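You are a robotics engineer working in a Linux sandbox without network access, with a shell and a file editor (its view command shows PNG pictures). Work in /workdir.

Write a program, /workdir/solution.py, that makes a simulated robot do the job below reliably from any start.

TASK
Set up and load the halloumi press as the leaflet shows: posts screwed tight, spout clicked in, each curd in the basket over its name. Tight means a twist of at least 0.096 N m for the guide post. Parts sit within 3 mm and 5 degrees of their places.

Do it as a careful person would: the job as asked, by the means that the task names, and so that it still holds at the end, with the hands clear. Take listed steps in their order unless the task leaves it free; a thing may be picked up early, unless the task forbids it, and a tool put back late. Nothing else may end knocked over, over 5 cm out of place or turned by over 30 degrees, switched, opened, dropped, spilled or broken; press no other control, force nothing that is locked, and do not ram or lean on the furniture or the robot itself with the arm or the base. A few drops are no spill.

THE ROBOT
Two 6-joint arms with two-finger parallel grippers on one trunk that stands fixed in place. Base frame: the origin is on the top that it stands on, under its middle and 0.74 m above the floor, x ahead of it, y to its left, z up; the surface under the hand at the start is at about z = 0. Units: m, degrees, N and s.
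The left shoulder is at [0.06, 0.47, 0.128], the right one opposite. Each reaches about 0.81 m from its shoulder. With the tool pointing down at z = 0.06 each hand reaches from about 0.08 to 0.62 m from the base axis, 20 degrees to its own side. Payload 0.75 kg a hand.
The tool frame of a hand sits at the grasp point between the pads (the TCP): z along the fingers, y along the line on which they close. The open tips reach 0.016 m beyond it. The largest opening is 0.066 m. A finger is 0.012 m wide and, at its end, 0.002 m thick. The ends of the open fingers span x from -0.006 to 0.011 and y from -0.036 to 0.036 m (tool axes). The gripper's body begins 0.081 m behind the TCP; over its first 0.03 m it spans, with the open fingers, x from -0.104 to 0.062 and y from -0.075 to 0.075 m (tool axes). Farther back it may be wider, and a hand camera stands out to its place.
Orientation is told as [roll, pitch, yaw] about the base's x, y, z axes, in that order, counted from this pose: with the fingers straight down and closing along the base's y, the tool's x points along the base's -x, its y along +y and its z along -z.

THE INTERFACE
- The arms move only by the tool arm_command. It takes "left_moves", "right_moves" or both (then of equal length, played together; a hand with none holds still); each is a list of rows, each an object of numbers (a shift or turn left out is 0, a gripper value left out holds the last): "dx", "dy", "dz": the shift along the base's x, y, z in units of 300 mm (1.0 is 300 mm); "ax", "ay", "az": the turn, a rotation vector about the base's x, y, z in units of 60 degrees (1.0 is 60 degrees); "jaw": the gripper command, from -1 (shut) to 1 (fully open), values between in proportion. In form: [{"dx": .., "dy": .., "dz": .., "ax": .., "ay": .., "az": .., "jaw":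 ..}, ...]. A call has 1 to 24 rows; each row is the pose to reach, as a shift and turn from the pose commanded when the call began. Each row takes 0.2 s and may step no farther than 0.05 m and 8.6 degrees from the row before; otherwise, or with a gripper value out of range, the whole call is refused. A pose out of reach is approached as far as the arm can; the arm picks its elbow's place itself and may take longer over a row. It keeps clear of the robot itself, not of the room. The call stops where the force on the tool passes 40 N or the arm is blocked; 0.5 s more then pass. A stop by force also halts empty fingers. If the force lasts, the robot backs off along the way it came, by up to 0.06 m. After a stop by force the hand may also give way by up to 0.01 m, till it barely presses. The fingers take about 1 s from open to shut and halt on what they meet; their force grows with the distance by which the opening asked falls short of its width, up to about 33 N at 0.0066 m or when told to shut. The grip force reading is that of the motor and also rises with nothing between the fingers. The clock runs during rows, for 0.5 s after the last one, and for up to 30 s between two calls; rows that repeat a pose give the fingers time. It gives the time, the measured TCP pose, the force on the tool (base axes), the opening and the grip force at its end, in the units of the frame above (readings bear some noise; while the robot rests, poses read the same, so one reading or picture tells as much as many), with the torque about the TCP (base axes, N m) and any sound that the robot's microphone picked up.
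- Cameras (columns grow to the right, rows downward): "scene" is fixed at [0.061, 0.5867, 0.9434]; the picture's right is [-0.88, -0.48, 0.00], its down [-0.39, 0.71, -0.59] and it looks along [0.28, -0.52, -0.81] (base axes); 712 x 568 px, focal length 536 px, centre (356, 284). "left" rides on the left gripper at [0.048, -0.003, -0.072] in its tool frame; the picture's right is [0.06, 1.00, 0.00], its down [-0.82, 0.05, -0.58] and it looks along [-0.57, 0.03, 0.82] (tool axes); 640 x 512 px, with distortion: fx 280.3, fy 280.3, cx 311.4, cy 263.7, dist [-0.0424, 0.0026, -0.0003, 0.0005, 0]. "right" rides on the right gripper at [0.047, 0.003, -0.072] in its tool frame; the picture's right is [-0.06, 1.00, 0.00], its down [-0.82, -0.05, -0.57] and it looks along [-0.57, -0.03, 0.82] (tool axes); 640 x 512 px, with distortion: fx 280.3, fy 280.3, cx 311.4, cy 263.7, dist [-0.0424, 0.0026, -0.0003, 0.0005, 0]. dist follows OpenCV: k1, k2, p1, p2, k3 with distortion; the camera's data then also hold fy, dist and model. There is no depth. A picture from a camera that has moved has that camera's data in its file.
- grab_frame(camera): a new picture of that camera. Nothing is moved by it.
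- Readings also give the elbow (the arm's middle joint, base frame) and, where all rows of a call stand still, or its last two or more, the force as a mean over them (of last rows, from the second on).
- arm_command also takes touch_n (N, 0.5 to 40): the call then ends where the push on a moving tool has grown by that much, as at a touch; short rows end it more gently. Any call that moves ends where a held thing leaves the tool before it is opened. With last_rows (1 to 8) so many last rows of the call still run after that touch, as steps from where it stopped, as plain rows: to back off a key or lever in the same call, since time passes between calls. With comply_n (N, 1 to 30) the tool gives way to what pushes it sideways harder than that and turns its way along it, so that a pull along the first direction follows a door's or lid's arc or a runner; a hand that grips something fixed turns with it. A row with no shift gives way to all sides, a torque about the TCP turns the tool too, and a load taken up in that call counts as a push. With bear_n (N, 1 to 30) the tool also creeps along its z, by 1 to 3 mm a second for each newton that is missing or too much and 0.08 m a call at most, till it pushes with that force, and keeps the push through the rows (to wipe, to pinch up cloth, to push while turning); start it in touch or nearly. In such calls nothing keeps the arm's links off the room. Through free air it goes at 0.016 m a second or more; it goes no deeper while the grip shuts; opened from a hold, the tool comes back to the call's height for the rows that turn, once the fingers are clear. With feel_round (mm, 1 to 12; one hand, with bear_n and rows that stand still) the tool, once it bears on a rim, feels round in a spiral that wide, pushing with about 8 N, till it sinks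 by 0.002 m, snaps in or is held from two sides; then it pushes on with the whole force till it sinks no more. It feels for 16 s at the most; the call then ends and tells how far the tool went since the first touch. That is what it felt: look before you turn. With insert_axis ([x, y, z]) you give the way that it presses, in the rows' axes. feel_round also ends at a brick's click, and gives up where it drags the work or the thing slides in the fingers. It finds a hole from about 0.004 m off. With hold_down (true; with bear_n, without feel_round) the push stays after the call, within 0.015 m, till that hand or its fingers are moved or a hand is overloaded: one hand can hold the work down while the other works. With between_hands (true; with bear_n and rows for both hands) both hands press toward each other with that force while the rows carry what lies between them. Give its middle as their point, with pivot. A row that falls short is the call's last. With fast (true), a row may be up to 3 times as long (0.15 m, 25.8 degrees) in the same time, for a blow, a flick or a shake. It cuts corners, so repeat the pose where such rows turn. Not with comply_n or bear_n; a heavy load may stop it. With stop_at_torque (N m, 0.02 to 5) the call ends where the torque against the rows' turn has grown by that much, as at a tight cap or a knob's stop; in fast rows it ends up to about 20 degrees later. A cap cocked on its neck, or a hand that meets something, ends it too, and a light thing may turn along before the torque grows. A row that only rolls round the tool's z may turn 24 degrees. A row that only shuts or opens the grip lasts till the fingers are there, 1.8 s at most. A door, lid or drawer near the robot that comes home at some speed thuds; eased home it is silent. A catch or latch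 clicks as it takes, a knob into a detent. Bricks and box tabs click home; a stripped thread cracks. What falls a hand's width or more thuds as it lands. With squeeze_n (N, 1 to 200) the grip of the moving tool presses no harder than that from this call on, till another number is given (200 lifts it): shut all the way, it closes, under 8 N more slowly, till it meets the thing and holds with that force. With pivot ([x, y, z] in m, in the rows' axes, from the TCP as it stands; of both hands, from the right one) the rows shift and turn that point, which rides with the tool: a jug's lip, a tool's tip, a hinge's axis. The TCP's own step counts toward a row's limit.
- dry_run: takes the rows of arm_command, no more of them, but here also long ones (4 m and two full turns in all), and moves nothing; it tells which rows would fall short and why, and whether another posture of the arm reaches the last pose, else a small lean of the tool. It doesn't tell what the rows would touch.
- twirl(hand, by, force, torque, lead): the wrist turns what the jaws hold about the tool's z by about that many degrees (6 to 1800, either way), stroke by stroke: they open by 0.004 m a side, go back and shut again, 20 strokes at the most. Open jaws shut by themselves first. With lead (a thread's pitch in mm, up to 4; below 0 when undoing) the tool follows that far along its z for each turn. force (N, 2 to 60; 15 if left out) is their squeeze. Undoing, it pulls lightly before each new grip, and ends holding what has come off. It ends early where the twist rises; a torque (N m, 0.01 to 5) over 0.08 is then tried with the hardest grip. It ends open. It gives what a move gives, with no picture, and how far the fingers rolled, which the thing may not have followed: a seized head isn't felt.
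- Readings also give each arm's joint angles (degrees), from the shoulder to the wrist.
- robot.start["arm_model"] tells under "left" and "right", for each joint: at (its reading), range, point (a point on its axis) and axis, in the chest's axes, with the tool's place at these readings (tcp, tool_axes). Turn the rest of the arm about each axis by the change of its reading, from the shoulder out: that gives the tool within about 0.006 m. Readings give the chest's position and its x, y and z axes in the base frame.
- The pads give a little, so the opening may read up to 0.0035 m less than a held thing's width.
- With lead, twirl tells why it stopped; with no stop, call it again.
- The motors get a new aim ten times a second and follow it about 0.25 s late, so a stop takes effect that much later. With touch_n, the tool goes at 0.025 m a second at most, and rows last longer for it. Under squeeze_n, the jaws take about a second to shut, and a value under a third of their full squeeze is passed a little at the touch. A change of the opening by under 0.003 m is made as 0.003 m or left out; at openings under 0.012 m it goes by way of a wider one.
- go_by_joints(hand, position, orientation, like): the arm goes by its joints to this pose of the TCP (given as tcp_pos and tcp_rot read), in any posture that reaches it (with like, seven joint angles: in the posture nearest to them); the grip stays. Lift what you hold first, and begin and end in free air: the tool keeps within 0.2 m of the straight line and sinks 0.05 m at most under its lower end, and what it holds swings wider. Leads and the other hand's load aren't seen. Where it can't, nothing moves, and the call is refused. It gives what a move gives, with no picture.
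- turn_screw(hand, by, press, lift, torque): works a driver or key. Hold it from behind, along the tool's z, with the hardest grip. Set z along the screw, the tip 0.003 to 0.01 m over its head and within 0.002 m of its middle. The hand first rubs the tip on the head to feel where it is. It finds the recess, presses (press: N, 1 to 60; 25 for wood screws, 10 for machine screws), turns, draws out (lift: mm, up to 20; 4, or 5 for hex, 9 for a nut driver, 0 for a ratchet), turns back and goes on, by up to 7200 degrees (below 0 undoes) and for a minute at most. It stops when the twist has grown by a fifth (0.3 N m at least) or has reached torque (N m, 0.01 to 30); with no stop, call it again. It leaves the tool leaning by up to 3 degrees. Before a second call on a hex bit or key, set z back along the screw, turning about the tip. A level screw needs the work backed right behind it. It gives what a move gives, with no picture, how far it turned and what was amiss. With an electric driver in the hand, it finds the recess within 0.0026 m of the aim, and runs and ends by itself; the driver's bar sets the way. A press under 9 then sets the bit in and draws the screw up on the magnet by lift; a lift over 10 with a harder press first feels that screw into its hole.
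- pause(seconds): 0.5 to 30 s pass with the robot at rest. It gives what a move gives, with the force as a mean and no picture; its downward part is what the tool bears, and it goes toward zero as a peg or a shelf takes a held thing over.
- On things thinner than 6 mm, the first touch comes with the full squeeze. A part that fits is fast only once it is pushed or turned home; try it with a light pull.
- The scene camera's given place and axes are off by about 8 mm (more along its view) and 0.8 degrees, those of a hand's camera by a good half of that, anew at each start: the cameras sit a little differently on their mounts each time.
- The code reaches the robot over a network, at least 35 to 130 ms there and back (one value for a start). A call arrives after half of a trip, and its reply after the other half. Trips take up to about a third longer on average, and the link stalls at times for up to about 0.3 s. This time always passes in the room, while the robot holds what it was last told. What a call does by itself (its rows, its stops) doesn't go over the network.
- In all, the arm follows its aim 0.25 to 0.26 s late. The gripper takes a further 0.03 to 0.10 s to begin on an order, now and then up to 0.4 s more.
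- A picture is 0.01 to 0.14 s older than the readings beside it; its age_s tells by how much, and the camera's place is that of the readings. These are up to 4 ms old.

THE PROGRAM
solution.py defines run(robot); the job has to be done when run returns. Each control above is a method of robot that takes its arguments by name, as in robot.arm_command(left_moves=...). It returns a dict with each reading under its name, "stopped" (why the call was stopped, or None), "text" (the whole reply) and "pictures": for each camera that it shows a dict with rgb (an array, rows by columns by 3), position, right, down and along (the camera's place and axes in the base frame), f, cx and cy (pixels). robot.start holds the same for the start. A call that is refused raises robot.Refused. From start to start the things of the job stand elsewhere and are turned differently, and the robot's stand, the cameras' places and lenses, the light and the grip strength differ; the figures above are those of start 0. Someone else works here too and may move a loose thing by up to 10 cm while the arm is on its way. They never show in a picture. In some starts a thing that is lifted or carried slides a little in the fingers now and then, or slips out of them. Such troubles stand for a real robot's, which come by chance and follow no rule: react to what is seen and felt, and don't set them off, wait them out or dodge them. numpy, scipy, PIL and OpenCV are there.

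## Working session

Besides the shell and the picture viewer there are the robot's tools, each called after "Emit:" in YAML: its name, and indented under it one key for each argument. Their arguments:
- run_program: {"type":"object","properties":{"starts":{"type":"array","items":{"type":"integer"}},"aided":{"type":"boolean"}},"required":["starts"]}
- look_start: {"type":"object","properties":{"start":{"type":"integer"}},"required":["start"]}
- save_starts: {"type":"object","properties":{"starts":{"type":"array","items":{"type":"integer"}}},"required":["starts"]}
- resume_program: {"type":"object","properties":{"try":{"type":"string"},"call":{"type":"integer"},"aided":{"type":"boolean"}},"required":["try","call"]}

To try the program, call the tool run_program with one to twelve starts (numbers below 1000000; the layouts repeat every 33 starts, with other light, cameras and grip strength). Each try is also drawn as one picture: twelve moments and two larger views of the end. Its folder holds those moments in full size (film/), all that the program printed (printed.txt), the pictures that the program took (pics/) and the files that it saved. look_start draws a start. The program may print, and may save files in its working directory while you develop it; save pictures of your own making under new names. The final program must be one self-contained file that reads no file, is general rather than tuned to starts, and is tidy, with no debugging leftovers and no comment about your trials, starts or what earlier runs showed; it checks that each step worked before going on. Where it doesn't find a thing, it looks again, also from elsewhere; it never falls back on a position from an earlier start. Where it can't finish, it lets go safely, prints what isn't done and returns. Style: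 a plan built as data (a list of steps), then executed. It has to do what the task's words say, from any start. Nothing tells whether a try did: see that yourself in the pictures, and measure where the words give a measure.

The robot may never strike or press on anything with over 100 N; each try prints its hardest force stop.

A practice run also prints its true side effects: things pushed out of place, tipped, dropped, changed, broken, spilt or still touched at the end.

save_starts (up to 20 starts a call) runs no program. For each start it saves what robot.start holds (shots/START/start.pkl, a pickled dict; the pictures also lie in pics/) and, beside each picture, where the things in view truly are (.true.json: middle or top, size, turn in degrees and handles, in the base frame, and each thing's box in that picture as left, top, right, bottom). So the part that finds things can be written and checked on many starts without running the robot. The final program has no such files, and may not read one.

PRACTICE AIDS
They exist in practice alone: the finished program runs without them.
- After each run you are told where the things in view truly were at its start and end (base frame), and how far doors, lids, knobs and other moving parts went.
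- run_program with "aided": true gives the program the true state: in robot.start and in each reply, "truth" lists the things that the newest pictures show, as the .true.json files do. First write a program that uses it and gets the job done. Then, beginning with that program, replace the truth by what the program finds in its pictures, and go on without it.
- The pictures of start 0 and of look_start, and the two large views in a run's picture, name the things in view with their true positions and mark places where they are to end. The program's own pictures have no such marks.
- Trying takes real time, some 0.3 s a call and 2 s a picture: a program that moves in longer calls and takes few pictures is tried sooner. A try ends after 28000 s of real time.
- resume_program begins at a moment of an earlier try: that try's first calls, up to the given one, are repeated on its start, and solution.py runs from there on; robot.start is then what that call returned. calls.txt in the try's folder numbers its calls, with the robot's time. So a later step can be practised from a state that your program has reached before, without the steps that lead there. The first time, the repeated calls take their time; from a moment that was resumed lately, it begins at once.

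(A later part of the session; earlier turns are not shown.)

```bash
cd /workdir && cat src/a_base.py src/b_shapes.py
```

```text
"""Sets up and loads the halloumi press in the order of its leaflet.

The arms first calibrate themselves from their own pictures. Every part has a
mesh model that is fitted to the edges in those pictures: on the table, in the
fingers and in its place. The job is a list of steps, each one checked by sight.
"""
import functools
import itertools
from dataclasses import dataclass, replace

import cv2
import numpy as np
from scipy import sparse
from scipy.optimize import linear_sum_assignment
from scipy.spatial import cKDTree
from scipy.spatial.transform import Rotation

MM = 0.001
DEG = np.pi / 180
UP = np.array([0.0, 0.0, 1.0])
HANDS = ("left", "right")
SIDE = {"left": 1, "right": -1}


class Trouble(Exception):
    """A step did not go as it should."""


# ---------------------------------------------------------------- rigid poses

def turn(vector):
    return Rotation.from_rotvec(vector).as_matrix()


def turn_of(matrix):
    return Rotation.from_matrix(matrix).as_rotvec()


def spinner(axis):
    """A function that gives the rotations about this axis by an angle or an array of them."""
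    cross = np.cross(np.eye(3), axis)
    return lambda a: np.eye(3) + np.multiply.outer(np.sin(a), cross) + np.multiply.outer(1 - np.cos(a), cross @ cross)


about_x, about_y, about_z = map(spinner, np.eye(3))


def pose(position=(0, 0, 0), rotation=np.eye(3)):
    T = np.zeros((*np.broadcast_shapes(np.shape(position)[:-1], rotation.shape[:-2]), 4, 4))
    T[..., :3, :3], T[..., :3, 3], T[..., 3, 3] = rotation, position, 1
    return T


def inverse(T):
    return pose(-T[:3, :3].T @ T[:3, 3], T[:3, :3].T)


def apply(T, points):
    """The points as the pose, or each of several poses, puts them."""
    return np.asarray(points) @ T[..., :3, :3].swapaxes(-1, -2) + (T[:3, 3] if T.ndim == 2 else T[..., None, :3, 3])


def shifted(T, shift):
    return pose(T[..., :3, 3] + shift, T[..., :3, :3])


def nudged(T, twist):
    """T shifted by twist[:3] and turned about its own origin by twist[3:]."""
    return pose(T[:3, 3] + twist[:3], turn(twist[3:]) @ orthonormal(T[:3, :3]))


def twist_between(A, B):
    return np.r_[B[:3, 3] - A[:3, 3], turn_of(B[:3, :3] @ A[:3, :3].T)]


def norm(v):
    return np.linalg.norm(v, axis=-1)


def unit(v):
    return v / np.maximum(norm(v), 1e-12)[..., None]


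def orthonormal(matrix):
    u, _, v = np.linalg.svd(matrix)
    return u @ v


def wrap(angle):
    return (angle + np.pi) % (2 * np.pi) - np.pi


def heading(T):
    return np.arctan2(T[1, 0], T[0, 0])


def lean(T):
    return np.arccos(np.clip(T[..., 2, 2], -1, 1))


def tool_axes(yaw, tilt=0.0):
    """Fingers down, then tilted by tilt toward the compass direction yaw."""
    return about_z(yaw) @ about_y(np.pi - tilt)


# ----------------------------------------------------------------- kinematics

LINKS = np.array([[0, 0, 0], [0, 0, 0], [0.05955, 0, 0.3], [0, 0, 0.2], [0, 0, 0.1], [0, 0, 0.1047]])
TCP_BEYOND_ROLL = 0.095
JOINT_LOW = np.array([-120, -95, 29, -130, 18, -166]) * DEG
JOINT_HIGH = np.array([120, 66, 165, 130, 120, 166]) * DEG


def forward(shoulder, q):
    """The tool pose, and each joint's point and axis, for one set of angles or many."""
    R, p, points, axes = about_z(0 * q[..., 0]), shoulder, [], []
    for i, link in enumerate(LINKS):
        bends = i in (1, 2, 4)
        p = p + R @ link
        points.append(p)
        axes.append(R[..., 1 if bends else 2])
        R = R @ (about_y if bends else about_z)(q[..., i])
    return pose(p + R[..., 2] * TCP_BEYOND_ROLL, R), np.stack(points, -2), np.stack(axes, -2)


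def backward(shoulder, T, least_elbow=0.0):
    """Joint angles with the elbow up and the wrist unflipped. Out of reach, the hand falls short."""
    wrist = T[..., :3, 3] - T[..., :3, 2] * (LINKS[5, 2] + TCP_BEYOND_ROLL) - shoulder
    upper, fore, crook = norm(LINKS[2]), LINKS[3, 2] + LINKS[4, 2], np.arctan2(LINKS[2, 0], LINKS[2, 2])
    bend = np.arccos(np.clip((norm(wrist) ** 2 - upper ** 2 - fore ** 2) / (2 * upper * fore), -1, 1))
    bend = np.maximum(bend, least_elbow - crook)
    waist = np.arctan2(wrist[..., 1], wrist[..., 0])
    lift = (np.arctan2(norm(wrist[..., :2]), wrist[..., 2]) - crook
            - np.arctan2(fore * np.sin(bend), upper + fore * np.cos(bend)))
    W = (about_z(waist) @ about_y(lift + bend + crook)).swapaxes(-1, -2) @ T[..., :3, :3]
    return np.stack([waist, lift, bend + crook, np.arctan2(W[..., 1, 2], W[..., 0, 2]),
                     lean(W), np.arctan2(W[..., 2, 1], -W[..., 2, 0])], -1)


def within_limits(q, grace=0.0):
    return bool(((JOINT_LOW - grace < q) & (q < JOINT_HIGH + grace)).all())


# --------------------------------------------------------------------- shapes
# A shape is a list of lofts: stacks of closed rings of points, in millimetres.

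def lathe(profile, x=0.0, y=0.0, sides=32):
    """A round body from (radius, height) pairs, bottom first and up the outside."""
    a = np.arange(sides) * 2 * np.pi / sides
    return np.array([np.c_[x + r * np.cos(a), y + r * np.sin(a), np.full(sides, z)] for r, z in profile])


def solid(*rings):
    """A convex body between anticlockwise rings, closed at both ends."""
    rings = np.array(rings, float)
    ends = [np.broadcast_to(ring.mean(0), ring.shape) for ring in (rings[0], rings[-1])]
    return np.array([ends[0], *rings, ends[1]])


def prism(outline, z0, z1):
    return solid(*[[(x, y, z) for x, y in outline] for z in (z0, z1)])


def box(x0, x1, y0, y1, z0, z1):
    return prism([(x0, y0), (x1, y0), (x1, y1), (x0, y1)], z0, z1)


def hoop(inner, outer, z0, z1, x=0.0, y=0.0):
    return lathe([(outer, z0), (outer, z1), (inner, z1), (inner, z0)], x, y, 24)


def mirrored(loft):
    return loft[:, ::-1] * [1, -1, 1]


class Shape:
    """Triangles (what it hides), edge samples (what it looks like) and skin points (what it touches)."""

    def __init__(self, lofts, step=2.0, grain=3.0):
        self.lofts = [rings.reshape(-1, 3) * MM for rings in lofts]
        triangles, edges = [], []
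        for rings in lofts:
            ahead = np.roll(rings, -1, 1)
            a, b, c, d = rings[:-1], ahead[:-1], ahead[1:], rings[1:]
            normal = unit(np.cross(c - a, d - b))
            triangles += [np.stack([a, b, c], 2), np.stack([a, c, d], 2)]
            padded = np.concatenate([-normal[:1], normal, -normal[-1:]])
            edges.append(np.stack([rings, ahead, padded[:-1], padded[1:]], 2).reshape(-1, 4, 3))
            walls = slice(int(np.ptp(rings[0], axis=0).max() == 0),
                          len(a) - int(np.ptp(rings[-1], axis=0).max() == 0))
            edges.append(np.stack([a, d, np.roll(normal, 1, 1), normal], 2)[walls].reshape(-1, 4, 3))
        triangles = np.concatenate([t.reshape(-1, 3, 3) for t in triangles])
        area = norm(np.cross(triangles[:, 1] - triangles[:, 0], triangles[:, 2] - triangles[:, 0])) / 2
        self.triangles = triangles[area > 1e-6] * MM

        edges = np.concatenate(edges)
        count = np.ceil(norm(edges[:, 1] - edges[:, 0]) / step).astype(int)
        share = np.concatenate([(np.arange(n) + 0.5) / max(n, 1) for n in count])[:, None]
        edges = np.repeat(edges, count, 0)
        self.points = (edges[:, 0] * (1 - share) + edges[:, 1] * share) * MM
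        self.tangents = unit(edges[:, 1] - edges[:, 0])
        self.normals = edges[:, 2:]
        self.crease = (self.normals[:, 0] * self.normals[:, 1]).sum(1) < 0.7

        rng = np.random.default_rng(0)
        chosen = rng.choice(len(area), int(6 * area.sum() / grain ** 2), p=area / area.sum())
        skin = np.einsum("nk,nkd->nd", rng.dirichlet([1, 1, 1], len(chosen)), triangles[chosen])
        skin = np.vstack([self.points[self.crease] / MM, skin])
        self.skin = skin[np.unique(np.floor(skin / grain), axis=0, return_index=True)[1]] * MM
        corners = self.triangles.reshape(-1, 3)
        self.centre = (corners.min(0) + corners.max(0)) / 2
        self.radius = norm(corners - self.centre).max()


# The board's frame: origin on the table under the middle of its top, x away from the names.
DECK = 86
FRONT = -49.5
RING_Y = (99, 33, -33, -99)
NAME_Y = {99: 99, 33: 42}
STUD_Y = 157
STUD_TOP = 95.5
CUP_SEAT = (-105, 0, 7.5)
CRADLE_SEAT = (FRONT - 1.3, 0, 68)
PEG_Y = 66
PEG_TOP = 55
BEAM_TOP = 16
POST_LENGTH = 125
CURD_HEIGHT = 44
BASKET_FLOOR = 3
FOLLOWER_HEIGHT = 30
SLATE_TOP = 5.3

SPOUT_WALLS = [box(0, 21.4, 9.2, 11.8, 2, 16), prism([(21.4, 9.2), (49, 4.5), (49, 6.7), (21.4, 11.8)], 2, 10)]
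BOARD_SIDES = [box(-59.5, 59.5, 130, 159.5, 0, 61), box(-70, FRONT, 13.2, 16.4, 66.5, 71.5),
               lathe([(3.7, DECK), (3.7, STUD_TOP), (0, STUD_TOP)], 0, STUD_Y, 16)]
SHAPES = {
    "board": Shape([box(FRONT, -FRONT, -179.7, 179.7, 61, DECK), box(-139, -39.5, -34, 34, 0, 7.5),
                    box(-39.5, -8.5, -130, 130, 0, 7), box(-70, FRONT, -16.4, 16.4, 59, 66.5),
                    hoop(24.1, 28.1, 7.5, 13, CUP_SEAT[0]), *[hoop(27, 31.7, DECK, 90.4, 0, y) for y in RING_Y],
                    *BOARD_SIDES, *map(mirrored, BOARD_SIDES)], step=3),
    "beam": Shape([box(-18, 18, -176, 176, 0, BEAM_TOP),
                   *[lathe([(10, BEAM_TOP), (10, BEAM_TOP - 0.5)], 0, y, 24) for y in (-STUD_Y, STUD_Y)],
                   *[lathe([(6, BEAM_TOP), (6, 50), (3.7, PEG_TOP), (0, PEG_TOP)], 0, y, 16) for y in (-PEG_Y, PEG_Y)]]),
    "post": Shape([lathe([(0, 0), (15.5, 0), (15.5, 12), (9, 12), (9, 115), (6, POST_LENGTH), (0, POST_LENGTH)])]),
    "cup": Shape([lathe([(0, 0), (22.8, 0), (26.2, 46), (23, 46), (20.6, 3), (0, 3)])]),
    "spout": Shape([prism([(0, -11.8), (21.4, -11.8), (49, -6.7), (49, 6.7), (21.4, 11.8), (0, 11.8)], 0, 2),
                    *SPOUT_WALLS, *map(mirrored, SPOUT_WALLS)], step=1.5, grain=2),
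    "basket": Shape([lathe([(0, 0), (24.8, 0), (29, 35.8), (25.6, 35.8), (22.5, BASKET_FLOOR), (0, BASKET_FLOOR)])]),
    "curd": Shape([lathe([(0, 0), (20.4, 0), (24.2, CURD_HEIGHT - 2), (22.5, CURD_HEIGHT), (0, CURD_HEIGHT)])]),
    "follower": Shape([lathe([(0, 0), (23.5, 0), (23.5, 7.8), (8.9, 7.8), (8.9, FOLLOWER_HEIGHT), (0, FOLLOWER_HEIGHT)])]),
    "weight": Shape([lathe([(6.5, 0), (25, 0), (25, 30), (6.5, 30), (6.5, 0)])]),
    "leaflet": Shape([solid([(0, -210, 4), (3, -210, 4), (3, 210, 4), (0, 210, 4)],
                            [(148, -210, 266), (151, -210, 266), (151, 210, 266), (148, 210, 266)]),
                      box(3, 160, -210, 210, 0, 4)], step=6, grain=6),
    "slate": Shape([box(-165, 165, -33.6, 33.6, 0, SLATE_TOP)], step=4, grain=4),
}

# The robot's own bases and pole; one finger in the tool's axes, its gripping face at y = 0; the gripper's body.
FIXTURES = Shape([*[lathe([(105, 0), (105, 20), (70, 20), (70, 170), (0, 170)], 60, y) for y in (-470, 470)],
                  lathe([(58, 0), (58, 45), (40, 45), (40, 110), (30, 110), (30, 700), (0, 700)], -18)], step=5, grain=5)
FINGER_BLADE = solid([(-28, 7, -56), (19, 7, -56), (11, 31, -56), (-16, 31, -56)],
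                     [(-16, 4, -25), (15, 4, -25), (10.5, 31, -25), (-6, 16, -25)],
                     [(-2, 0, 15.4), (7, 0, 17.9), (7, 2, 17.9), (-2, 2, 15.4)])
FINGER_ROOT = box(-30, 26, 7, 42, -81, -42)
FINGERS = {1: Shape([FINGER_BLADE, FINGER_ROOT], step=4, grain=5),
           -1: Shape([mirrored(FINGER_BLADE), mirrored(FINGER_ROOT)], step=4, grain=5)}
GRIPPER_BODY = Shape([box(-30, 26, -76, 76, -104, -81), box(-108, -30, -25, 25, -130, -81), box(26, 64, -9, 9, -93, -70),
                      lathe([(0, -220), (48, -220), (48, -135), (32, -104)], sides=12)], step=8, grain=12)
```

```bash
cd /workdir && cat src/c_sight.py src/d_arm.py
```

```text
# ------------------------------------------------------- pictures and fitting

OPPONENT = np.array([[0.3, 0.5, 0.2], [1.2, -1.2, 0.0], [0.5, 0.5, -1.0]], np.float32)
TINT = np.array([[0.3, 0.5, 0.2], [1, -1, 0], [0, 1, -1]], np.float32)
NEAR_PLANE = 0.01


@dataclass(eq=False)
class Thing:
    kind: str
    pose: np.ndarray
    flavour: str = ""
    placed: bool = False
    lost: bool = False

    @property
    def shape(self):
        return SHAPES[self.kind]

    @property
    def centre(self):
        return apply(self.pose, self.shape.centre)


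class View:
    """One picture of a hand's camera. Its place follows the arm's present calibration."""

    def __init__(self, arm, picture, told_pose):
        self.arm, self.told_pose, self.opening, self.rgb = arm, told_pose, arm.opening, picture["rgb"]
        self.focal = np.array([picture["f"], picture.get("fy", picture["f"])])
        self.centre = np.array([picture["cx"], picture["cy"]])
        self.dist = np.array(picture.get("dist", np.zeros(5)), float)
        self.size = np.array(self.rgb.shape[1::-1])
        self.colour = cv2.GaussianBlur(self.rgb.astype(np.float32), (0, 0), 0.6) @ OPPONENT.T
        self.locate()

    def locate(self):
        self.reading = backward(self.arm.told_shoulder, self.told_pose @ inverse(self.arm.told_mount))
        self.tool = self.arm.tool_at(self.reading + self.arm.offsets)
        self.pose = self.tool @ self.arm.mount
        self.eye = self.pose[:3, 3]

    def project(self, points):
        local = (points - self.eye) @ self.pose[:3, :3]
        flat = local[..., :2] / np.maximum(local[..., 2:], 1e-3)
        x, y = np.moveaxis(flat.clip(-2.2, 2.2), -1, 0)
        r = x * x + y * y
        k1, k2, p1, p2, k3 = self.dist
        gain = 1 + r * (k1 + r * (k2 + r * k3))
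        return np.stack([x * gain + 2 * p1 * x * y + p2 * (r + 2 * x * x),
                         y * gain + 2 * p2 * x * y + p1 * (r + 2 * y * y)], -1) * self.focal + self.centre

    def undistort(self, pixels):
        K = np.array([[self.focal[0], 0, self.centre[0]], [0, self.focal[1], self.centre[1]], [0, 0, 1]])
        return cv2.undistortPoints(np.asarray(pixels, float).reshape(-1, 1, 2), K, self.dist)[:, 0]

    def inside(self, pixels, border=4):
        return ((pixels > border) & (pixels < self.size - 1 - border)).all(-1)

    def sample(self, pixels, image=None):
        image = self.colour if image is None else image
        return cv2.remap(image, pixels.astype(np.float32), None, cv2.INTER_LINEAR, borderMode=cv2.BORDER_REPLICATE)

    def finger_poses(self):
        return {side: self.tool @ pose((0, side * self.opening / 2, 0)) for side in FINGERS}

    def clear_mask(self):
        """1 where the fingers don't cover the picture."""
        mask = np.ones(self.rgb.shape[:2], np.uint8)
        for side, T in self.finger_poses().items():
            for loft in FINGERS[side].lofts:
                cv2.fillConvexPoly(mask, cv2.convexHull(self.project(apply(T, loft)).astype(np.int32)), 0)
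        return cv2.erode(mask, np.ones((7, 7), np.uint8))

    def shows(self, points):
        """The pixels of a grid of points, and whether each lies in the picture, clear of the fingers."""
        pixels = self.project(points)
        ahead = (points - self.eye) @ self.pose[:3, 2] > NEAR_PLANE
        return pixels, ahead & self.inside(pixels) & (self.sample(pixels, self.clear_mask()) > 0)

    def tint(self, pixels):
        """Lightness, redness and yellowness, against those of the table top."""
        return np.log(self.sample(pixels, self.rgb).astype(np.float32) + 10) @ TINT.T - self.arm.table_tint

    def hidden(self, points, bodies):
        """Which points lie behind one of the bodies, given as (shape, pose)."""
        rays = points - self.eye
        reach = norm(rays)
        rays = rays / reach[:, None]
        hidden = np.zeros(len(points), bool)
        for shape, T in bodies:
            middle = apply(T, shape.centre) - self.eye
            along = (rays @ middle).clip(0, reach)
            near = np.flatnonzero(norm(middle - rays * along[:, None]) < shape.radius)
            if len(near):
                corners = apply(T, shape.triangles) - self.eye
                sides = np.cross(corners, np.roll(corners, -1, 1))
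                volume = (sides[:, 0] * corners[:, 2]).sum(1)
                sides, volume = sides[volume < 0], volume[volume < 0]
                share = (rays[near] @ sides.reshape(-1, 3).T).reshape(len(near), -1, 3)
                hit = (share <= 0).all(2) & (share.sum(2) * (reach[near, None] - MM) < volume)
                hidden[near] |= hit.any(1)
        return hidden

    def outline(self, shape, T, others=(), most=400):
        """Indices of the shape's edge samples that this picture should show."""
        facing = np.einsum("nkd,nd->nk", shape.normals, apply(inverse(T), self.eye) - shape.points) > 0
        index = np.flatnonzero((facing[:, 0] != facing[:, 1]) | (shape.crease & facing.any(1)))
        points = apply(T, shape.points[index])
        index = index[self.inside(self.project(points)) & ((points - self.eye) @ self.pose[:3, 2] > NEAR_PLANE)]
        index = index[::1 + len(index) // (2 * most)]
        bodies = [(shape, T), *[(FINGERS[s], F) for s, F in self.finger_poses().items()],
                  *[(other.shape, other.pose) for other in others]]
        return index[~self.hidden(apply(T, shape.points[index]), bodies)]

    def across(self, points, tangents):
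        """Pixels of edge samples, the edges' normals there, and pixels moved along these per metre."""
        pixels = self.project(points)
        slopes = np.stack([self.project(points + 1e-4 * axis) - pixels for axis in np.eye(3)], -1) / 1e-4
        normals = unit(np.einsum("nkd,nd->nk", slopes, tangents))[:, ::-1] * [1, -1]
        return pixels, normals, np.einsum("nk,nkd->nd", normals, slopes)

    def edge_strength(self, pixels, normals, reach):
        """Edge contrast, in 0..1, at half-pixel steps from -reach to reach across each edge."""
        steps = np.arange(-2 * reach - 2, 2 * reach + 3) / 2
        line = pixels[:, None] + normals[:, None] * steps[:, None]
        along = normals[:, None, ::-1] * [1.2, -1.2]
        profile = (self.sample(line - along) + self.sample(line) + self.sample(line + along)) / 3
        slope = norm(profile[:, 3:-1] - profile[:, 1:-3]) / (profile[:, 2:-2, 0] + 30)
        return slope / (slope + 0.06)

    def find_edges(self, pixels, normals, reach):
        """The offset of the nearest clear edge across each sample, and its contrast."""
        strength = self.edge_strength(pixels, normals, reach)
        left, mid, right = strength[:, :-2], strength[:, 1:-1], strength[:, 2:]
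        offsets = np.arange(1 - 2 * reach, 2 * reach) / 2
        merit = ((mid >= left) & (mid > right)) * mid ** 2 * np.exp(-(offsets / reach) ** 2)
        pick = np.arange(len(pixels)), merit.argmax(1)
        fine = (left - right)[pick] / np.minimum(4 * (left - 2 * mid + right)[pick], -1e-6)
        return offsets[pick[1]] + fine.clip(-0.25, 0.25), mid[pick] * (merit[pick] > 0)


def search(shape, T, views, twists, others=(), most=120):
    """The nudge of T, out of twists, that lays the most edges on edges in the pictures."""
    scores = np.zeros(len(twists))
    for view in views:
        index = view.outline(shape, T, others, most)
        if len(index) < 10:
            continue
        points = apply(T, shape.points[index])
        pixels, normals, slopes = view.across(points, shape.tangents[index] @ T[:3, :3].T)
        moves = twists @ np.c_[slopes, np.cross(points - T[:3, 3], slopes)].T
        reach = int(min(np.abs(moves).max(), 60)) + 2
        strength = cv2.blur(view.edge_strength(pixels, normals, reach), (3, 1))
        steps = np.rint(2 * (moves + reach)).astype(int).clip(0, 4 * reach)
        scores += strength[np.arange(len(index)), steps].sum(1)
    return nudged(T, twists[scores.argmax()])


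def refine(shape, T, views, spread, others):
    """Least-squares fit of the pose to the pictures' edges.

    The columns of spread are the twists by which the pose may be off.
    Gives the pose and the share of the expected edges that were found there.
    """
    prior, stiffness = T, np.linalg.inv(spread @ spread.T + 1e-12 * np.eye(6))
    for round_, reach in enumerate((4, 3, 2, 2)):
        if round_ % 2 == 0:
            outlines = [view.outline(shape, T, others) for view in views]
        rows, offsets, contrast = [], [], []
        for view, index in zip(views, outlines):
            if len(index):
                points = apply(T, shape.points[index])
                pixels, normals, slopes = view.across(points, shape.tangents[index] @ T[:3, :3].T)
                rows.append(np.c_[slopes, np.cross(points - T[:3, 3], slopes)])
                offset, strength = view.find_edges(pixels, normals, reach)
                offsets.append(offset)
                contrast.append(strength)
        if sum(map(len, rows)) < 15:
            return T, 0.0
        rows, offsets, contrast = map(np.concatenate, (rows, offsets, contrast))
        step, error = np.zeros(6), twist_between(T, prior)
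        for _ in range(4):
            miss = offsets - rows @ step
            weight = contrast ** 2 / (1 + (miss / (0.3 * reach)) ** 2) ** 2
            step = np.linalg.solve((rows.T * weight) @ rows + stiffness,
                                   (rows.T * weight) @ offsets + stiffness @ error)
        T = nudged(T, step)
        found = float(np.mean((np.abs(miss) < 1.0) * np.clip(contrast / 0.4, 0, 1) ** 2))
    return T, found


def best_fit(shape, T, views, twists, spread, others):
    """The fit that starts from T, or from the best of its nudges where that comes out clearly better."""
    near, far = [refine(shape, start, views, spread, others) for start in (T, search(shape, T, views, twists, others))]
    return far if far[1] > near[1] + 0.03 else near


def spread_of(x=0.0, y=0.0, z=0.0, roll=0.0, pitch=0.0, yaw=0.0, axes=np.eye(3), pivot=np.zeros(3)):
    """Twists, as columns, of so many millimetres along the axes and degrees about them, round the pivot."""
    twists = np.block([[axes, np.cross(pivot, axes.T).T], [np.zeros((3, 3)), axes]])
    return twists * np.r_[np.array([x, y, z]) * MM, np.array([roll, pitch, yaw]) * DEG]


def lattice(spread, counts):
    """All twists with counts[i] even steps from minus to plus column i of spread."""
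    steps = [np.linspace(-1, 1, n) if n > 1 else [0.0] for n in counts]
    return np.array(list(itertools.product(*steps))) @ spread.T


# ----------------------------------------------------------------------- arms

WEIGHTS = 9.81 * np.array([0, 0, 0.86, 0, 0.51, 0.65])
COMPLIANCE = np.array([0, 0.17, 0.15, 0.6, 0.4, 0]) * DEG
FRICTION = np.array([0.27, 0.2, 0.25, 0.03, 0.08, 0.05]) * DEG
FRICTION_PER_SAG = 0.3
WAKE_UP = np.array([0, 0, 0, 0, 0, 0.9]) * DEG
WIDEST = 0.066
ROW_SHIFT, ROW_TURN = 0.03, 6 * DEG
PATH_ROWS = 18


def camera_pose(picture):
    return pose(picture["position"], orthonormal(np.c_[picture["right"], picture["down"], picture["along"]]))


class Arm:
    """One arm, in true angles and poses. Its moves make up for the sag and friction of its joints."""

    def __init__(self, robot, hand):
        model, chest = robot.start["arm_model"][hand], np.array(robot.start["chest position"])
        self.robot, self.hand = robot, hand
        self.shoulder = self.told_shoulder = np.round(chest + model["point"][1], 3)
        self.offsets, self.load, self.jaw, self.mounts_seen = np.zeros(6), 0.0, WIDEST, []
        self.friction, self.table_tint = FRICTION, np.zeros(3, np.float32)
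        self.read(robot.start)
        self.mount = self.told_mount = inverse(self.tool) @ camera_pose(robot.start["pictures"][hand])
        self.command = self.reading + self.sag(self.reading)

    def read(self, reply):
        axes = Rotation.from_euler("xyz", reply[self.hand + "_tcp_rot"], degrees=True).as_matrix() @ tool_axes(0)
        self.reading = backward(self.told_shoulder, pose(reply[self.hand + "_tcp_pos"], axes))
        self.opening = reply[self.hand + "_gripper_width"]
        self.reply = reply

    @property
    def q(self):
        return self.reading + self.offsets

    @property
    def tool(self):
        return self.tool_at(self.q)

    def tool_at(self, q):
        return forward(self.shoulder, q)[0]

    def angles_for(self, T):
        """The joint angles of a tool pose, or None where the arm can't take it."""
        q = backward(self.shoulder, T)
        return q if within_limits(q) else None

    def line(self, A, B):
        """Joint angles along the straight line from A to B, or None where it leaves the arm's reach."""
        twist = twist_between(A, B)
        count = 2 + int(max(norm(twist[:3]) / 0.008, norm(twist[3:]) / (3 * DEG)))
        path = np.array([backward(self.shoulder, nudged(A, twist * share)) for share in np.linspace(0, 1, count)])
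        return path if within_limits(path[1:], 5 * DEG) and np.abs(np.diff(path, axis=0)).max() < 30 * DEG else None

    @property
    def holding(self):
        return self.jaw == 0 and self.opening > 5 * MM

    @property
    def twist(self):
        """The torque on the tool about the upright, with the joints' friction."""
        return self.reply[self.hand + "_moment"][2]

    def sag(self, q):
        """By how much the command has to lead the joints so that they bear the arm and its load."""
        T, points, axes = forward(self.shoulder, q)
        levers = np.cross(axes[:, None], np.vstack([points, T[:3, 3]]) - points[:, None])[..., 2]
        return COMPLIANCE * (np.triu(levers) @ np.r_[WEIGHTS, self.load])

    def send(self, commands, **options):
        start, rows = forward(self.shoulder, self.command)[0], []
        jump = twist_between(start, forward(self.shoulder, commands[0])[0])
        lead_in = np.linspace(self.command, commands[0], 2 + int(norm(jump[:3]) / 0.04 + norm(jump[3:]) / (8 * DEG)))
        for command in [*lead_in[1:], *commands[1:]]:
            twist = twist_between(start, forward(self.shoulder, command)[0]) / np.repeat([0.3, 60 * DEG], 3)
            rows.append(dict(zip(("dx", "dy", "dz", "ax", "ay", "az"), twist.tolist()), jaw=2 * self.jaw / WIDEST - 1))
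        self.read(self.robot.arm_command(**{self.hand + "_moves": rows}, **options))
        self.command = self.reading + self.sag(self.reading) if self.reply["stopped"] else commands[-1]

    def drive(self, targets, free=True, relax=True):
        """One call through the targets. After a move through free air, the miss corrects the next commands."""
        start, targets, way, commands = self.reading, targets - self.offsets, np.zeros(6), []
        for q, step in zip(targets, np.diff([start, *targets], axis=0)):
            way, sag = np.where(np.abs(step) > 0.01 * DEG, np.sign(step), way), self.sag(q)
            commands.append(q + sag + way * (self.friction + FRICTION_PER_SAG * np.abs(sag)))
        rest = targets[-1] + sag
        self.send(commands + [commands[-1] + WAKE_UP, commands[-1] - WAKE_UP, rest + WAKE_UP, rest] * relax)
        if self.reply["stopped"]:
            raise Trouble(f"the {self.hand} arm was stopped: {self.reply['stopped']}")
        if free:
            miss, slid = targets[-1] - self.reading, np.abs(targets[-1] - start) > DEG
            self.command = self.command - 0.4 * np.abs(way) * miss
            self.friction = np.clip(self.friction + 0.1 * slid * way * miss, 0, 3 * FRICTION)

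    def follow(self, path, pace=1.0, free=True):
        """Runs along a path of joint angles, easing in and out."""
        path = np.array(path)
        tools = [self.tool_at(q) for q in path]
        twists = np.array([twist_between(a, b) for a, b in zip(tools, tools[1:])])
        rows = np.maximum(norm(twists[:, :3]) / ROW_SHIFT, norm(twists[:, 3:]) / ROW_TURN)
        clock = np.r_[0, np.cumsum(rows / pace + 1e-6)]
        calls = int(clock[-1] / (PATH_ROWS - 3)) + 1
        span = clock[-1] / calls
        speeds = np.ones(int(span) + 1) if span < 2 else np.r_[0.3, 0.7, np.ones(int(span) - 1), 0.6, 0.25, 0.08]
        for call in range(calls):
            times = span * (call + np.cumsum(speeds) / speeds.sum())
            self.drive(np.array([np.interp(times, clock, joint) for joint in path.T]).T, free)

    def glide(self, T, pace=1.0, free=True):
        path = self.line(self.tool, T)
        if path is None:
            raise Trouble(f"the {self.hand} arm has no straight way there")
        self.follow(path, pace, free)

    def miss(self, T, tip):
        """The twist that would take the tool to T, with its shift measured at the tip, a point of the tool."""
        return twist_between(self.tool @ pose(tip), T @ pose(tip))

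    def inch(self, T, tip, arc, free=True):
        """A step of a few millimetres. The wrist stands in for the sticky waist and elbow where it can."""
        tool, points, axes = forward(self.shoulder, self.q)
        weights = np.repeat([1, 0.02], 3)
        slopes, miss = np.c_[np.cross(axes, apply(tool, tip) - points), axes], self.miss(T, tip)
        for moving in ([1, 3, 4, 5], [0, 1, 3, 4, 5], [1, 2, 3, 4, 5], [0, 1, 2, 3, 4, 5]):
            step = np.zeros(6)
            step[moving] = np.linalg.lstsq((slopes[moving] * weights).T, miss * weights, rcond=1e-3)[0]
            if norm((miss - step @ slopes)[3:]) < 0.75 * arc:
                break
        self.drive(self.q + step * [[0.6], [1]], free)

    def settle(self, T, tip, within=0.8 * MM, arc=1.2 * DEG):
        """Corrects the pose in free air till the tip is off by no more than that, or twice as much in height."""
        for _ in range(7):
            miss = self.miss(T, tip)
            if norm(miss[:3] * [1, 1, 0.5]) < within and norm(miss[3:]) < arc:
                return
            if norm(miss[:3]) > 6 * MM or norm(miss[3:]) > 3 * DEG:
                self.glide(T, 0.3)
            else:
                self.inch(T, tip, arc)

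    def grip(self, opening, squeeze=200):
        self.jaw = float(np.clip(opening, 0, WIDEST))
        self.send([self.command] * 3, squeeze_n=squeeze)

    def press(self, force):
        """Bears down where the tool stands, harder and harder, till a click is heard. Tells whether one was."""
        q, load = self.q, self.load
        for self.load in -np.arange(10, force + 1, 5):
            self.drive(q[None], free=False)
            clicked = any(sound in self.reply["text"] for sound in ("snap", "click"))
            if clicked:
                break
        self.load = load
        return clicked

    def look(self):
        picture = self.robot.grab_frame(camera=self.hand)["pictures"][self.hand]
        told_tool = forward(self.told_shoulder, self.reading)[0]
        self.mounts_seen.append(inverse(told_tool) @ camera_pose(picture))
        return View(self, picture, camera_pose(picture))
```

```bash
cd /workdir && cat src/e_calibration.py src/f_finding.py
```

```text
# ---------------------------------------------------------------- calibration
# Joint offsets and camera mounts, by bundle adjustment of features that several pictures share.

ARM_DOUBT = np.r_[[2 * DEG] * 6, [8 * MM] * 3, [0.5 * DEG] * 3]
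PICTURE_DOUBT = np.repeat([0.2 * MM, 0.03 * DEG], 3)
TABLE_DOUBT = 3 * MM


def features_of(view):
    sift = cv2.SIFT_create(1500, contrastThreshold=0.015, enable_precise_upscale=True)
    marks, looks = sift.detectAndCompute(cv2.cvtColor(view.rgb, cv2.COLOR_RGB2GRAY), view.clear_mask())
    if len(marks) < 2:
        return np.zeros((2, 2)), np.zeros((2, 128), np.float32)
    return view.undistort([mark.pt for mark in marks]), np.sqrt(looks / looks.sum(1, keepdims=True))


def matches_between(first, second):
    distance = np.sqrt(2 - 2 * (first[1] @ second[1].T).clip(0, 1))
    nearest, ranked = distance.argmin(1), np.partition(distance, 1, axis=1)
    mutual = distance.argmin(0)[nearest] == np.arange(len(nearest))
    kept = np.flatnonzero(mutual & (ranked[:, 0] < 0.8 * ranked[:, 1]))
    if len(kept) >= 15:
        agree = cv2.findEssentialMat(first[0][kept], second[0][nearest[kept]], np.eye(3), cv2.USAC_MAGSAC, 0.999, 0.003)[1]
        if agree is not None and agree.sum() >= 15:
            return np.c_[kept, nearest[kept]][agree[:, 0] > 0]
    return np.zeros((0, 2), int)


def feature_tracks(views):
    """For each sighting of a shared feature: the picture, the feature, and its ray in the camera's axes."""
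    features = [features_of(view) for view in views]
    first = np.cumsum([0] + [len(rays) for rays, _ in features])
    stances = np.array([np.r_[view.eye + 0.2 * view.pose[:3, 2], 0.1 * view.pose[:3, 2]] for view in views])
    pairs = {tuple(sorted((i, j))) for i, stance in enumerate(stances) for j in norm(stances - stance).argsort()[1:15]}
    links = np.vstack([matches_between(features[i], features[j]) + first[[i, j]] for i, j in sorted(pairs)])
    graph = sparse.coo_matrix((np.ones(len(links)), links.T), shape=(first[-1],) * 2)
    track = sparse.csgraph.connected_components(graph, directed=False)[1]
    picture = np.repeat(np.arange(len(views)), np.diff(first))
    sightings = np.bincount(track)
    pictures = np.bincount(np.unique(np.c_[track, picture], axis=0)[:, 0])
    kept = ((sightings >= 2) & (sightings == pictures))[track]
    rays = np.vstack([rays for rays, _ in features])
    return picture[kept], np.unique(track[kept], return_inverse=True)[1], rays[kept]


def sums_by(index, values):
    sums = np.zeros((index.max() + 1, *values.shape[1:]))
    np.add.at(sums, index, values)
    return sums


def triangulate(cameras, track, rays):
    ways = unit(np.einsum("nij,nj->ni", cameras[:, :3, :3], np.c_[rays, np.ones(len(rays))]))
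    across = np.eye(3) - ways[:, :, None] * ways[:, None]
    return np.linalg.solve(sums_by(track, across) + 1e-9 * np.eye(3), sums_by(track, across @ cameras[:, :3, 3:]))[..., 0]


def calibrate(arms, views):
    """Sets each arm's offsets and mount, with the table at z = 0. Gives the median error in pixels."""
    for arm in arms:
        seen = [twist_between(arm.told_mount, mount) for mount in arm.mounts_seen]
        arm.told_mount = nudged(arm.told_mount, np.median(seen, 0))
    for view in views:
        view.locate()
    picture, track, rays = feature_tracks(views)
    doubt = np.r_[np.tile(ARM_DOUBT, len(arms)), np.tile(PICTURE_DOUBT, len(views)), TABLE_DOUBT]
    errors, size = np.zeros(len(doubt)), 6 * len(views)
    for k, arm in enumerate(arms):
        errors[12 * k:12 * k + 12] = np.r_[arm.offsets, twist_between(arm.told_mount, arm.mount)]
    for round_, scale in enumerate([30, 20, 10, 10, 5, 5, 3, 2, 1, 1, 0.6, 0.5, 0.5, 0.5, 0.5, 0.5]):
        cameras, chain = [], np.c_[np.zeros((size, 12 * len(arms))), np.eye(size), np.arange(size) % 6 == 2]
        for i, view in enumerate(views):
            at = 12 * arms.index(view.arm)
            tool, points, axes = forward(view.arm.told_shoulder + errors[-1] * UP, view.reading + errors[at:at + 6])
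            camera = tool @ nudged(view.arm.told_mount, errors[at + 6:at + 12])
            cameras.append(nudged(camera, errors[12 * len(arms) + 6 * i:][:6]))
            chain[6 * i:6 * i + 6, at:at + 12] = np.c_[np.c_[np.cross(axes, camera[:3, 3] - points), axes].T,
                                                       np.kron(np.eye(2), tool[:3, :3])]
        cameras = np.array(cameras)[picture]
        if round_ in (0, 2, 4, 6):
            marks = triangulate(cameras, track, rays)
        reach = marks[track] - cameras[:, :3, 3]
        local = np.einsum("nji,nj->ni", cameras[:, :3, :3], reach)
        depth = local[:, 2:].clip(0.02)
        miss = (local[:, :2] / depth - rays) * views[0].focal
        weight = ((0.04 < depth) & (depth < 1.5)) / np.hypot(1, norm(miss)[:, None] / scale) / max(0.6 * scale, 0.3)
        by_mark = np.concatenate([np.broadcast_to(np.eye(2), (len(rays), 2, 2)), -(local[:, :2] / depth)[..., None]], 2)
        by_mark = by_mark @ cameras[:, :3, :3].transpose(0, 2, 1) * (weight * views[0].focal / depth)[..., None]
        slopes = np.concatenate([-by_mark, np.cross(by_mark, reach[:, None]), by_mark], 2)
        columns = np.c_[6 * picture[:, None] + np.arange(6), size + 3 * track[:, None] + np.arange(3)]
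        jacobian = sparse.csr_matrix((slopes.ravel(), np.repeat(columns, 2, 0).ravel(), np.arange(2 * len(rays) + 1) * 9))
        hessian, gradient = (jacobian.T @ jacobian).tocsr(), jacobian.T @ (miss * weight).ravel()
        blocks = sums_by(track, by_mark.transpose(0, 2, 1) @ by_mark) + 100 * np.eye(3)
        if round_ >= 10:
            height = marks[:, 2]
            sure = (np.linalg.inv(blocks)[:, 2, 2] < (2 * MM) ** 2) & (np.abs(height) < (8 if round_ < 13 else 3) * MM)
            pull = sure / (MM ** 2 + height ** 2)
            blocks[:, 2, 2] += pull
            gradient[size + 2::3] += pull * height
        loose = sparse.bsr_matrix((np.linalg.inv(blocks), np.arange(len(marks)), np.arange(len(marks) + 1))).tocsr()
        coupling = hessian[:size, size:]
        reduced = (hessian[:size, :size] - coupling @ loose @ coupling.T).toarray()
        step = -np.linalg.solve(chain.T @ reduced @ chain + np.diag(doubt ** -2),
                                chain.T @ (gradient[:size] - coupling @ (loose @ gradient[size:])) + errors / doubt ** 2)
        errors += step
        marks -= (loose @ (gradient[size:] + coupling.T @ (chain @ step))).reshape(-1, 3)
    for k, arm in enumerate(arms):
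        arm.offsets, arm.mount = errors[12 * k:12 * k + 6], nudged(arm.told_mount, errors[12 * k + 6:12 * k + 12])
        arm.shoulder = arm.told_shoulder + errors[-1] * UP
    for view in views:
        view.locate()
    return float(np.median(norm(miss)))


# -------------------------------------------------------------------- finding

@dataclass
class Looks:
    """How a kind of thing rests on the table and shows from above."""
    count: int
    rest: np.ndarray
    levels: tuple
    yaws: np.ndarray
    play: dict
    tints: list


def yaws_of(step, span=360):
    return np.arange(0, span, step) * DEG


LYING_POST = pose((0, 0, 16.4 * MM), about_y(93.9 * DEG))
CURD_TINTS = {"plain": (0.5, -0.23, -0.31), "mint": (0.45, -0.29, -0.08), "chilli": (0.35, 0.03, -0.02)}
LOOKS = {
    "board": Looks(1, pose(), (88, 10), yaws_of(3), dict(x=8, y=8, yaw=3), [(0.17, 0, 0.08)]),
    "leaflet": Looks(1, pose(), (4,), np.arange(-30, 31, 3) * DEG, dict(x=8, y=30, yaw=3), [(0.5, -0.23, -0.31)]),
    "slate": Looks(1, pose(), (4,), yaws_of(3, 180), dict(x=8, y=6, yaw=3), [(-0.25, -0.25, -0.38)]),
    "beam": Looks(1, pose(), (15,), yaws_of(3, 180), dict(x=5, y=8, yaw=2), [(-0.2, 0.04, -0.14)]),
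    "curd": Looks(4, pose(), (45,), yaws_of(360), dict(x=5, y=5), list(CURD_TINTS.values())),
    "cup": Looks(1, pose(), (45,), yaws_of(360), dict(x=5, y=5), [(-0.1, -0.2, -0.3)]),
    "weight": Looks(2, pose(), (32,), yaws_of(360), dict(x=5, y=5), [(-0.55, -0.18, -0.29)]),
    "basket": Looks(4, pose(), (32,), yaws_of(360), dict(x=5, y=5), [(-0.3, -0.09, 0.1)]),
    "follower": Looks(4, pose(), (10, 32), yaws_of(360), dict(x=5, y=5), [(0.22, -0.05, 0.05)]),
    "post": Looks(2, LYING_POST, (15,), yaws_of(6), dict(x=8, y=5, z=1, pitch=1, yaw=5), [(0.0, 0.02, 0.18)]),
    "spout": Looks(1, pose(), (10,), yaws_of(10), dict(x=5, y=5, yaw=8),
                   [(-0.5, 0.36, 0.2), (-0.2, 0.25, 0.1), (0.3, 0.15, 0.0), (0.45, -0.15, -0.2)]),
}
TINT_SPREAD = np.array([0.3, 0.08, 0.1], np.float32)
CELL = 2.5 * MM
LEAST_MERIT = {"leaflet": 0.2, "slate": 0.3, "board": 0.3}
TABLE_TOP = np.array([[-0.05, -0.72], [0.84, 0.72]])


def likeness(tint, kinds):
    """From 0 to 1: how like one of these tints, and how unlike the table's, each tint is."""
    own, table = [np.min([(((tint - np.float32(kind)) / TINT_SPREAD) ** 2).sum(-1) for kind in group], 0)
                  for group in (kinds, [(-0.15, 0, 0), (0.1, 0, 0)])]
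    return (table + 0.2) / (table + 0.6) / (1 + own / 4) ** 2


def learn_table_tint(arm, views):
    grid = np.stack(np.meshgrid(np.arange(0.1, 0.7, 0.02), np.arange(-0.6, 0.6, 0.02), [0.0]), -1)[:, :, 0]
    tints = []
    for view in views:
        pixels, shown = view.shows(grid)
        tints.append(view.tint(pixels)[shown & (norm(grid - view.eye) < 0.5)])
    arm.table_tint = arm.table_tint + np.median(np.vstack(tints), 0)


class TopView:
    """The pictures laid over each other on level planes, in which only edges at that height coincide."""

    def __init__(self, views, area, screens=()):
        self.views, self.corner, self.screens, self.levels = views, area[0], screens, {}
        self.grid = np.stack(np.meshgrid(*[np.arange(*ends, CELL) for ends in area.T]), -1)

    def shadow(self, view, height):
        """Where the screens hide the plane at this height."""
        mask = np.zeros(self.grid.shape[:2], np.uint8)
        for screen in self.screens:
            for loft in screen.shape.lofts:
                corners = apply(screen.pose, loft) - view.eye
                depth = view.eye[2] - height
                if corners[:, 2].max() > -depth:
                    cast = view.eye[:2] + corners[:, :2] * depth / (-corners[:, 2:]).clip(0.02, depth)
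                    cv2.fillConvexPoly(mask, cv2.convexHull(((cast - self.corner) / CELL).astype(np.int32)), 1)
        return mask > 0

    def level(self, millimetres):
        """The mean tint, and the mean edge strength as a vector of twice the edge's angle."""
        if millimetres not in self.levels:
            points = np.dstack([self.grid, np.full(self.grid.shape[:2], millimetres * MM)]).astype(np.float32)
            sums = np.zeros((*points.shape[:2], 6), np.float32)
            for view in self.views:
                pixels, shown = view.shows(points)
                rays = (view.eye - points).astype(np.float32)
                weight = (shown & ~self.shadow(view, millimetres * MM)) * (rays[..., 2] / (rays ** 2).sum(2) ** 1.5) ** 2
                colour = view.sample(pixels)
                dx, dy = [cv2.Sobel(colour, -1, *axis, scale=0.125) / (colour[..., :1] + 30) for axis in ((1, 0), (0, 1))]
                edge = np.dstack([(dx * dx - dy * dy).sum(2), 2 * (dx * dy).sum(2)])
                edge /= norm(edge)[..., None] + 0.03 ** 2
                sums += np.dstack([view.tint(pixels), edge, np.ones_like(weight)]) * weight[..., None]
            means = sums[..., :5] / (sums[..., 5:] + 1)
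            self.levels[millimetres] = means[..., :3], cv2.GaussianBlur(means[..., 3:], (0, 0), 0.8)
        return self.levels[millimetres]

    def candidates(self, kind, count, rest=None):
        """The poses at which the kind's outline and tint match best."""
        shape, looks = SHAPES[kind], LOOKS[kind]
        rest = looks.rest if rest is None else rest
        facing = shape.normals @ rest[2, :3] > 0.05
        shown = (facing[:, 0] != facing[:, 1]) | (shape.crease & facing.any(1))
        points, tangents = apply(rest, shape.points[shown]), shape.tangents[shown] @ rest[:3, :3].T
        gaps = np.abs(points[:, 2:] - np.array(looks.levels) * MM)
        shown = (gaps.min(1) < 9 * MM) & (np.abs(tangents[:, 2]) < 0.7)
        points, tangents, level = points[shown], tangents[shown], gaps.argmin(1)[shown]
        skin = apply(rest, shape.skin)
        skin = skin[np.abs(skin[:, 2] - looks.levels[0] * MM) < 25 * MM]
        middle = skin.mean(0) * [1, 1, 0]
        half = int(norm((np.vstack([points, skin]) - middle)[:, :2]).max() / CELL) + 2

        def correlate(image, places, weights, yaw):
            kernel = np.zeros((2 * half + 1, 2 * half + 1), np.float32)
            cells = np.rint((places - middle) @ about_z(yaw).T / CELL).astype(int) + half
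            np.add.at(kernel, (cells[:, 1], cells[:, 0]), weights)
            return cv2.filter2D(image, -1, kernel, borderType=cv2.BORDER_CONSTANT)

        tint = likeness(self.level(looks.levels[0])[0], looks.tints)
        best, best_yaw = np.zeros((2, *tint.shape))
        for yaw in looks.yaws:
            angles = 2 * (np.arctan2(tangents[:, 1], tangents[:, 0]) + yaw) + np.pi
            edges = sum(correlate(self.level(height)[1][..., i], points[level == k], wave(angles[level == k]), yaw)
                        for k, height in enumerate(looks.levels) for i, wave in enumerate((np.cos, np.sin)))
            score = edges / len(points) * (0.2 + correlate(tint, skin, 1 / len(skin), yaw))
            best, best_yaw = np.maximum(best, score), np.where(score > best, yaw, best_yaw)
        poses = []
        for _ in range(count):
            cell = np.unravel_index(best.argmax(), best.shape)
            for flip in (0, np.pi)[:1 + (kind in ("post", "spout"))]:
                poses.append(pose((*self.grid[cell], 0), about_z(best_yaw[cell] + flip)) @ shifted(rest, -middle))
            best[norm(self.grid - self.grid[cell]) < 0.02] = 0
        return poses


def nearest_views(views, point, count):
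    shown = [view for view in views if view.shows(point[None, None])[1].all()]
    return sorted(shown, key=lambda view: norm(view.eye - point))[:count]


def tints_of(thing, views, others=()):
    """Tints of the thing's skin where the pictures show it."""
    skin = apply(thing.pose, thing.shape.skin[::1 + len(thing.shape.skin) // 400])
    tints = [np.zeros((0, 3))]
    for view in views:
        pixels, shown = view.shows(skin[None])
        shown &= ~view.hidden(skin, [(body.shape, body.pose) for body in (thing, *others)])
        tints.append(view.tint(pixels)[shown])
    return np.vstack(tints)


def merit_of(thing, found, views, others):
    """How well a fitted thing matches the pictures, by the share of its edges that was found and by its tint."""
    tints = tints_of(thing, views, others)
    return found * (0.7 + likeness(tints, LOOKS[thing.kind].tints).mean()) if len(tints) else 0.0


def flavour_of(curd, views, others):
    _, red, yellow = tints_of(curd, nearest_views(views, curd.centre, 4), others).T
    return "mint" if np.percentile(yellow - red, 80) > 0.16 else "chilli" if np.percentile(red, 80) > 0.03 else "plain"


def name_patch(board, y):
    """A grid of points over the name under the ring at y."""
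    across, up = np.meshgrid(np.sign(y) * NAME_Y[abs(y)] + np.arange(-21, 21, 0.5), np.arange(66, 79, 0.5))
    return apply(board.pose, np.dstack([np.full(up.shape, FRONT), across, up]) * MM)


def redness_of_ink(patch, view):
    """How much redder the letters in the patch are than the wood round them."""
    tints = view.tint(view.project(patch)).reshape(-1, 3)
    dark, light = np.array_split(tints[tints[:, 0].argsort()], 4)[::3]
    ink = dark.mean(0) - light.mean(0)
    return ink[1] / max(-ink[0], 0.2)


def share_on_slate(kind, T, others):
    """How much of the thing's underside lies over the slate."""
    skin = apply(T, SHAPES[kind].skin)
    underside = skin[skin[:, 2] < skin[:, 2].min() + 8 * MM]
    return max([np.mean((np.abs(apply(inverse(slate.pose), underside)) < slate.shape.skin.max(0) + 2 * MM)[:, :2].all(1))
                for slate in others if slate.kind == "slate"], default=0.0)


def fit_on_table(kind, T, views, others=()):
    """The thing fitted to the pictures near this pose, and how well it matches them."""
    shape, looks = SHAPES[kind], LOOKS[kind]
    views = nearest_views(views, apply(T, shape.centre), 8 if shape.radius > 0.1 else 4)
    play = looks.play | (dict(z=4, roll=14, pitch=14) if 0 < share_on_slate(kind, T, others) < 0.65 else {})
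    spread = spread_of(**play, axes=about_z(heading(T @ inverse(looks.rest))), pivot=T[:3, :3] @ shape.centre)
    steps = [(5 if len(play) > 3 else 9) * (size > 0) for size in norm(spread.T)]
    T = search(shape, T, views, lattice(spread, steps), others)
    T, found = refine(shape, T, views, spread / 2, others)
    thing = Thing(kind, T)
    return thing, merit_of(thing, found, views, others)


def overlaps(thing, other):
    """Whether the two would take up much the same place on the table."""
    if "slate" in (thing.kind, other.kind) or norm(thing.centre - other.centre) > thing.shape.radius + other.shape.radius:
        return False
    small, large = sorted((thing, other), key=lambda body: body.shape.radius)
    gaps = cKDTree(apply(large.pose, large.shape.skin)[:, :2]).query(apply(small.pose, small.shape.skin)[:, :2])[0]
    return np.mean(gaps < 3 * MM) > 0.4


def find_things(views, wanted, known, area=TABLE_TOP):
    """Looks for the wanted numbers of each kind among the known things. Gives those that it is sure of."""
    screens = [thing for thing in known if thing.kind in ("board", "leaflet", "slate")]
    top, fits, found = TopView(views, area, screens), [], []
    for kind, count in wanted.items():
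        for T in top.candidates(kind, count + 4):
            raised = SLATE_TOP * MM * min(1, 2 * share_on_slate(kind, T, screens))
            fits.append(fit_on_table(kind, shifted(T, raised * UP), views, screens))
    for thing, merit in sorted(fits, key=lambda fit: -fit[1]):
        taken = sum(other.kind == thing.kind for other in found) == wanted[thing.kind]
        if merit > LEAST_MERIT.get(thing.kind, 0.45) and not taken and not any(overlaps(thing, other) for other in known + found):
            found.append(thing)
    for curd in (thing for thing in found if thing.kind == "curd"):
        curd.flavour = flavour_of(curd, views, [other for other in known + found if other is not curd])
    return found
```

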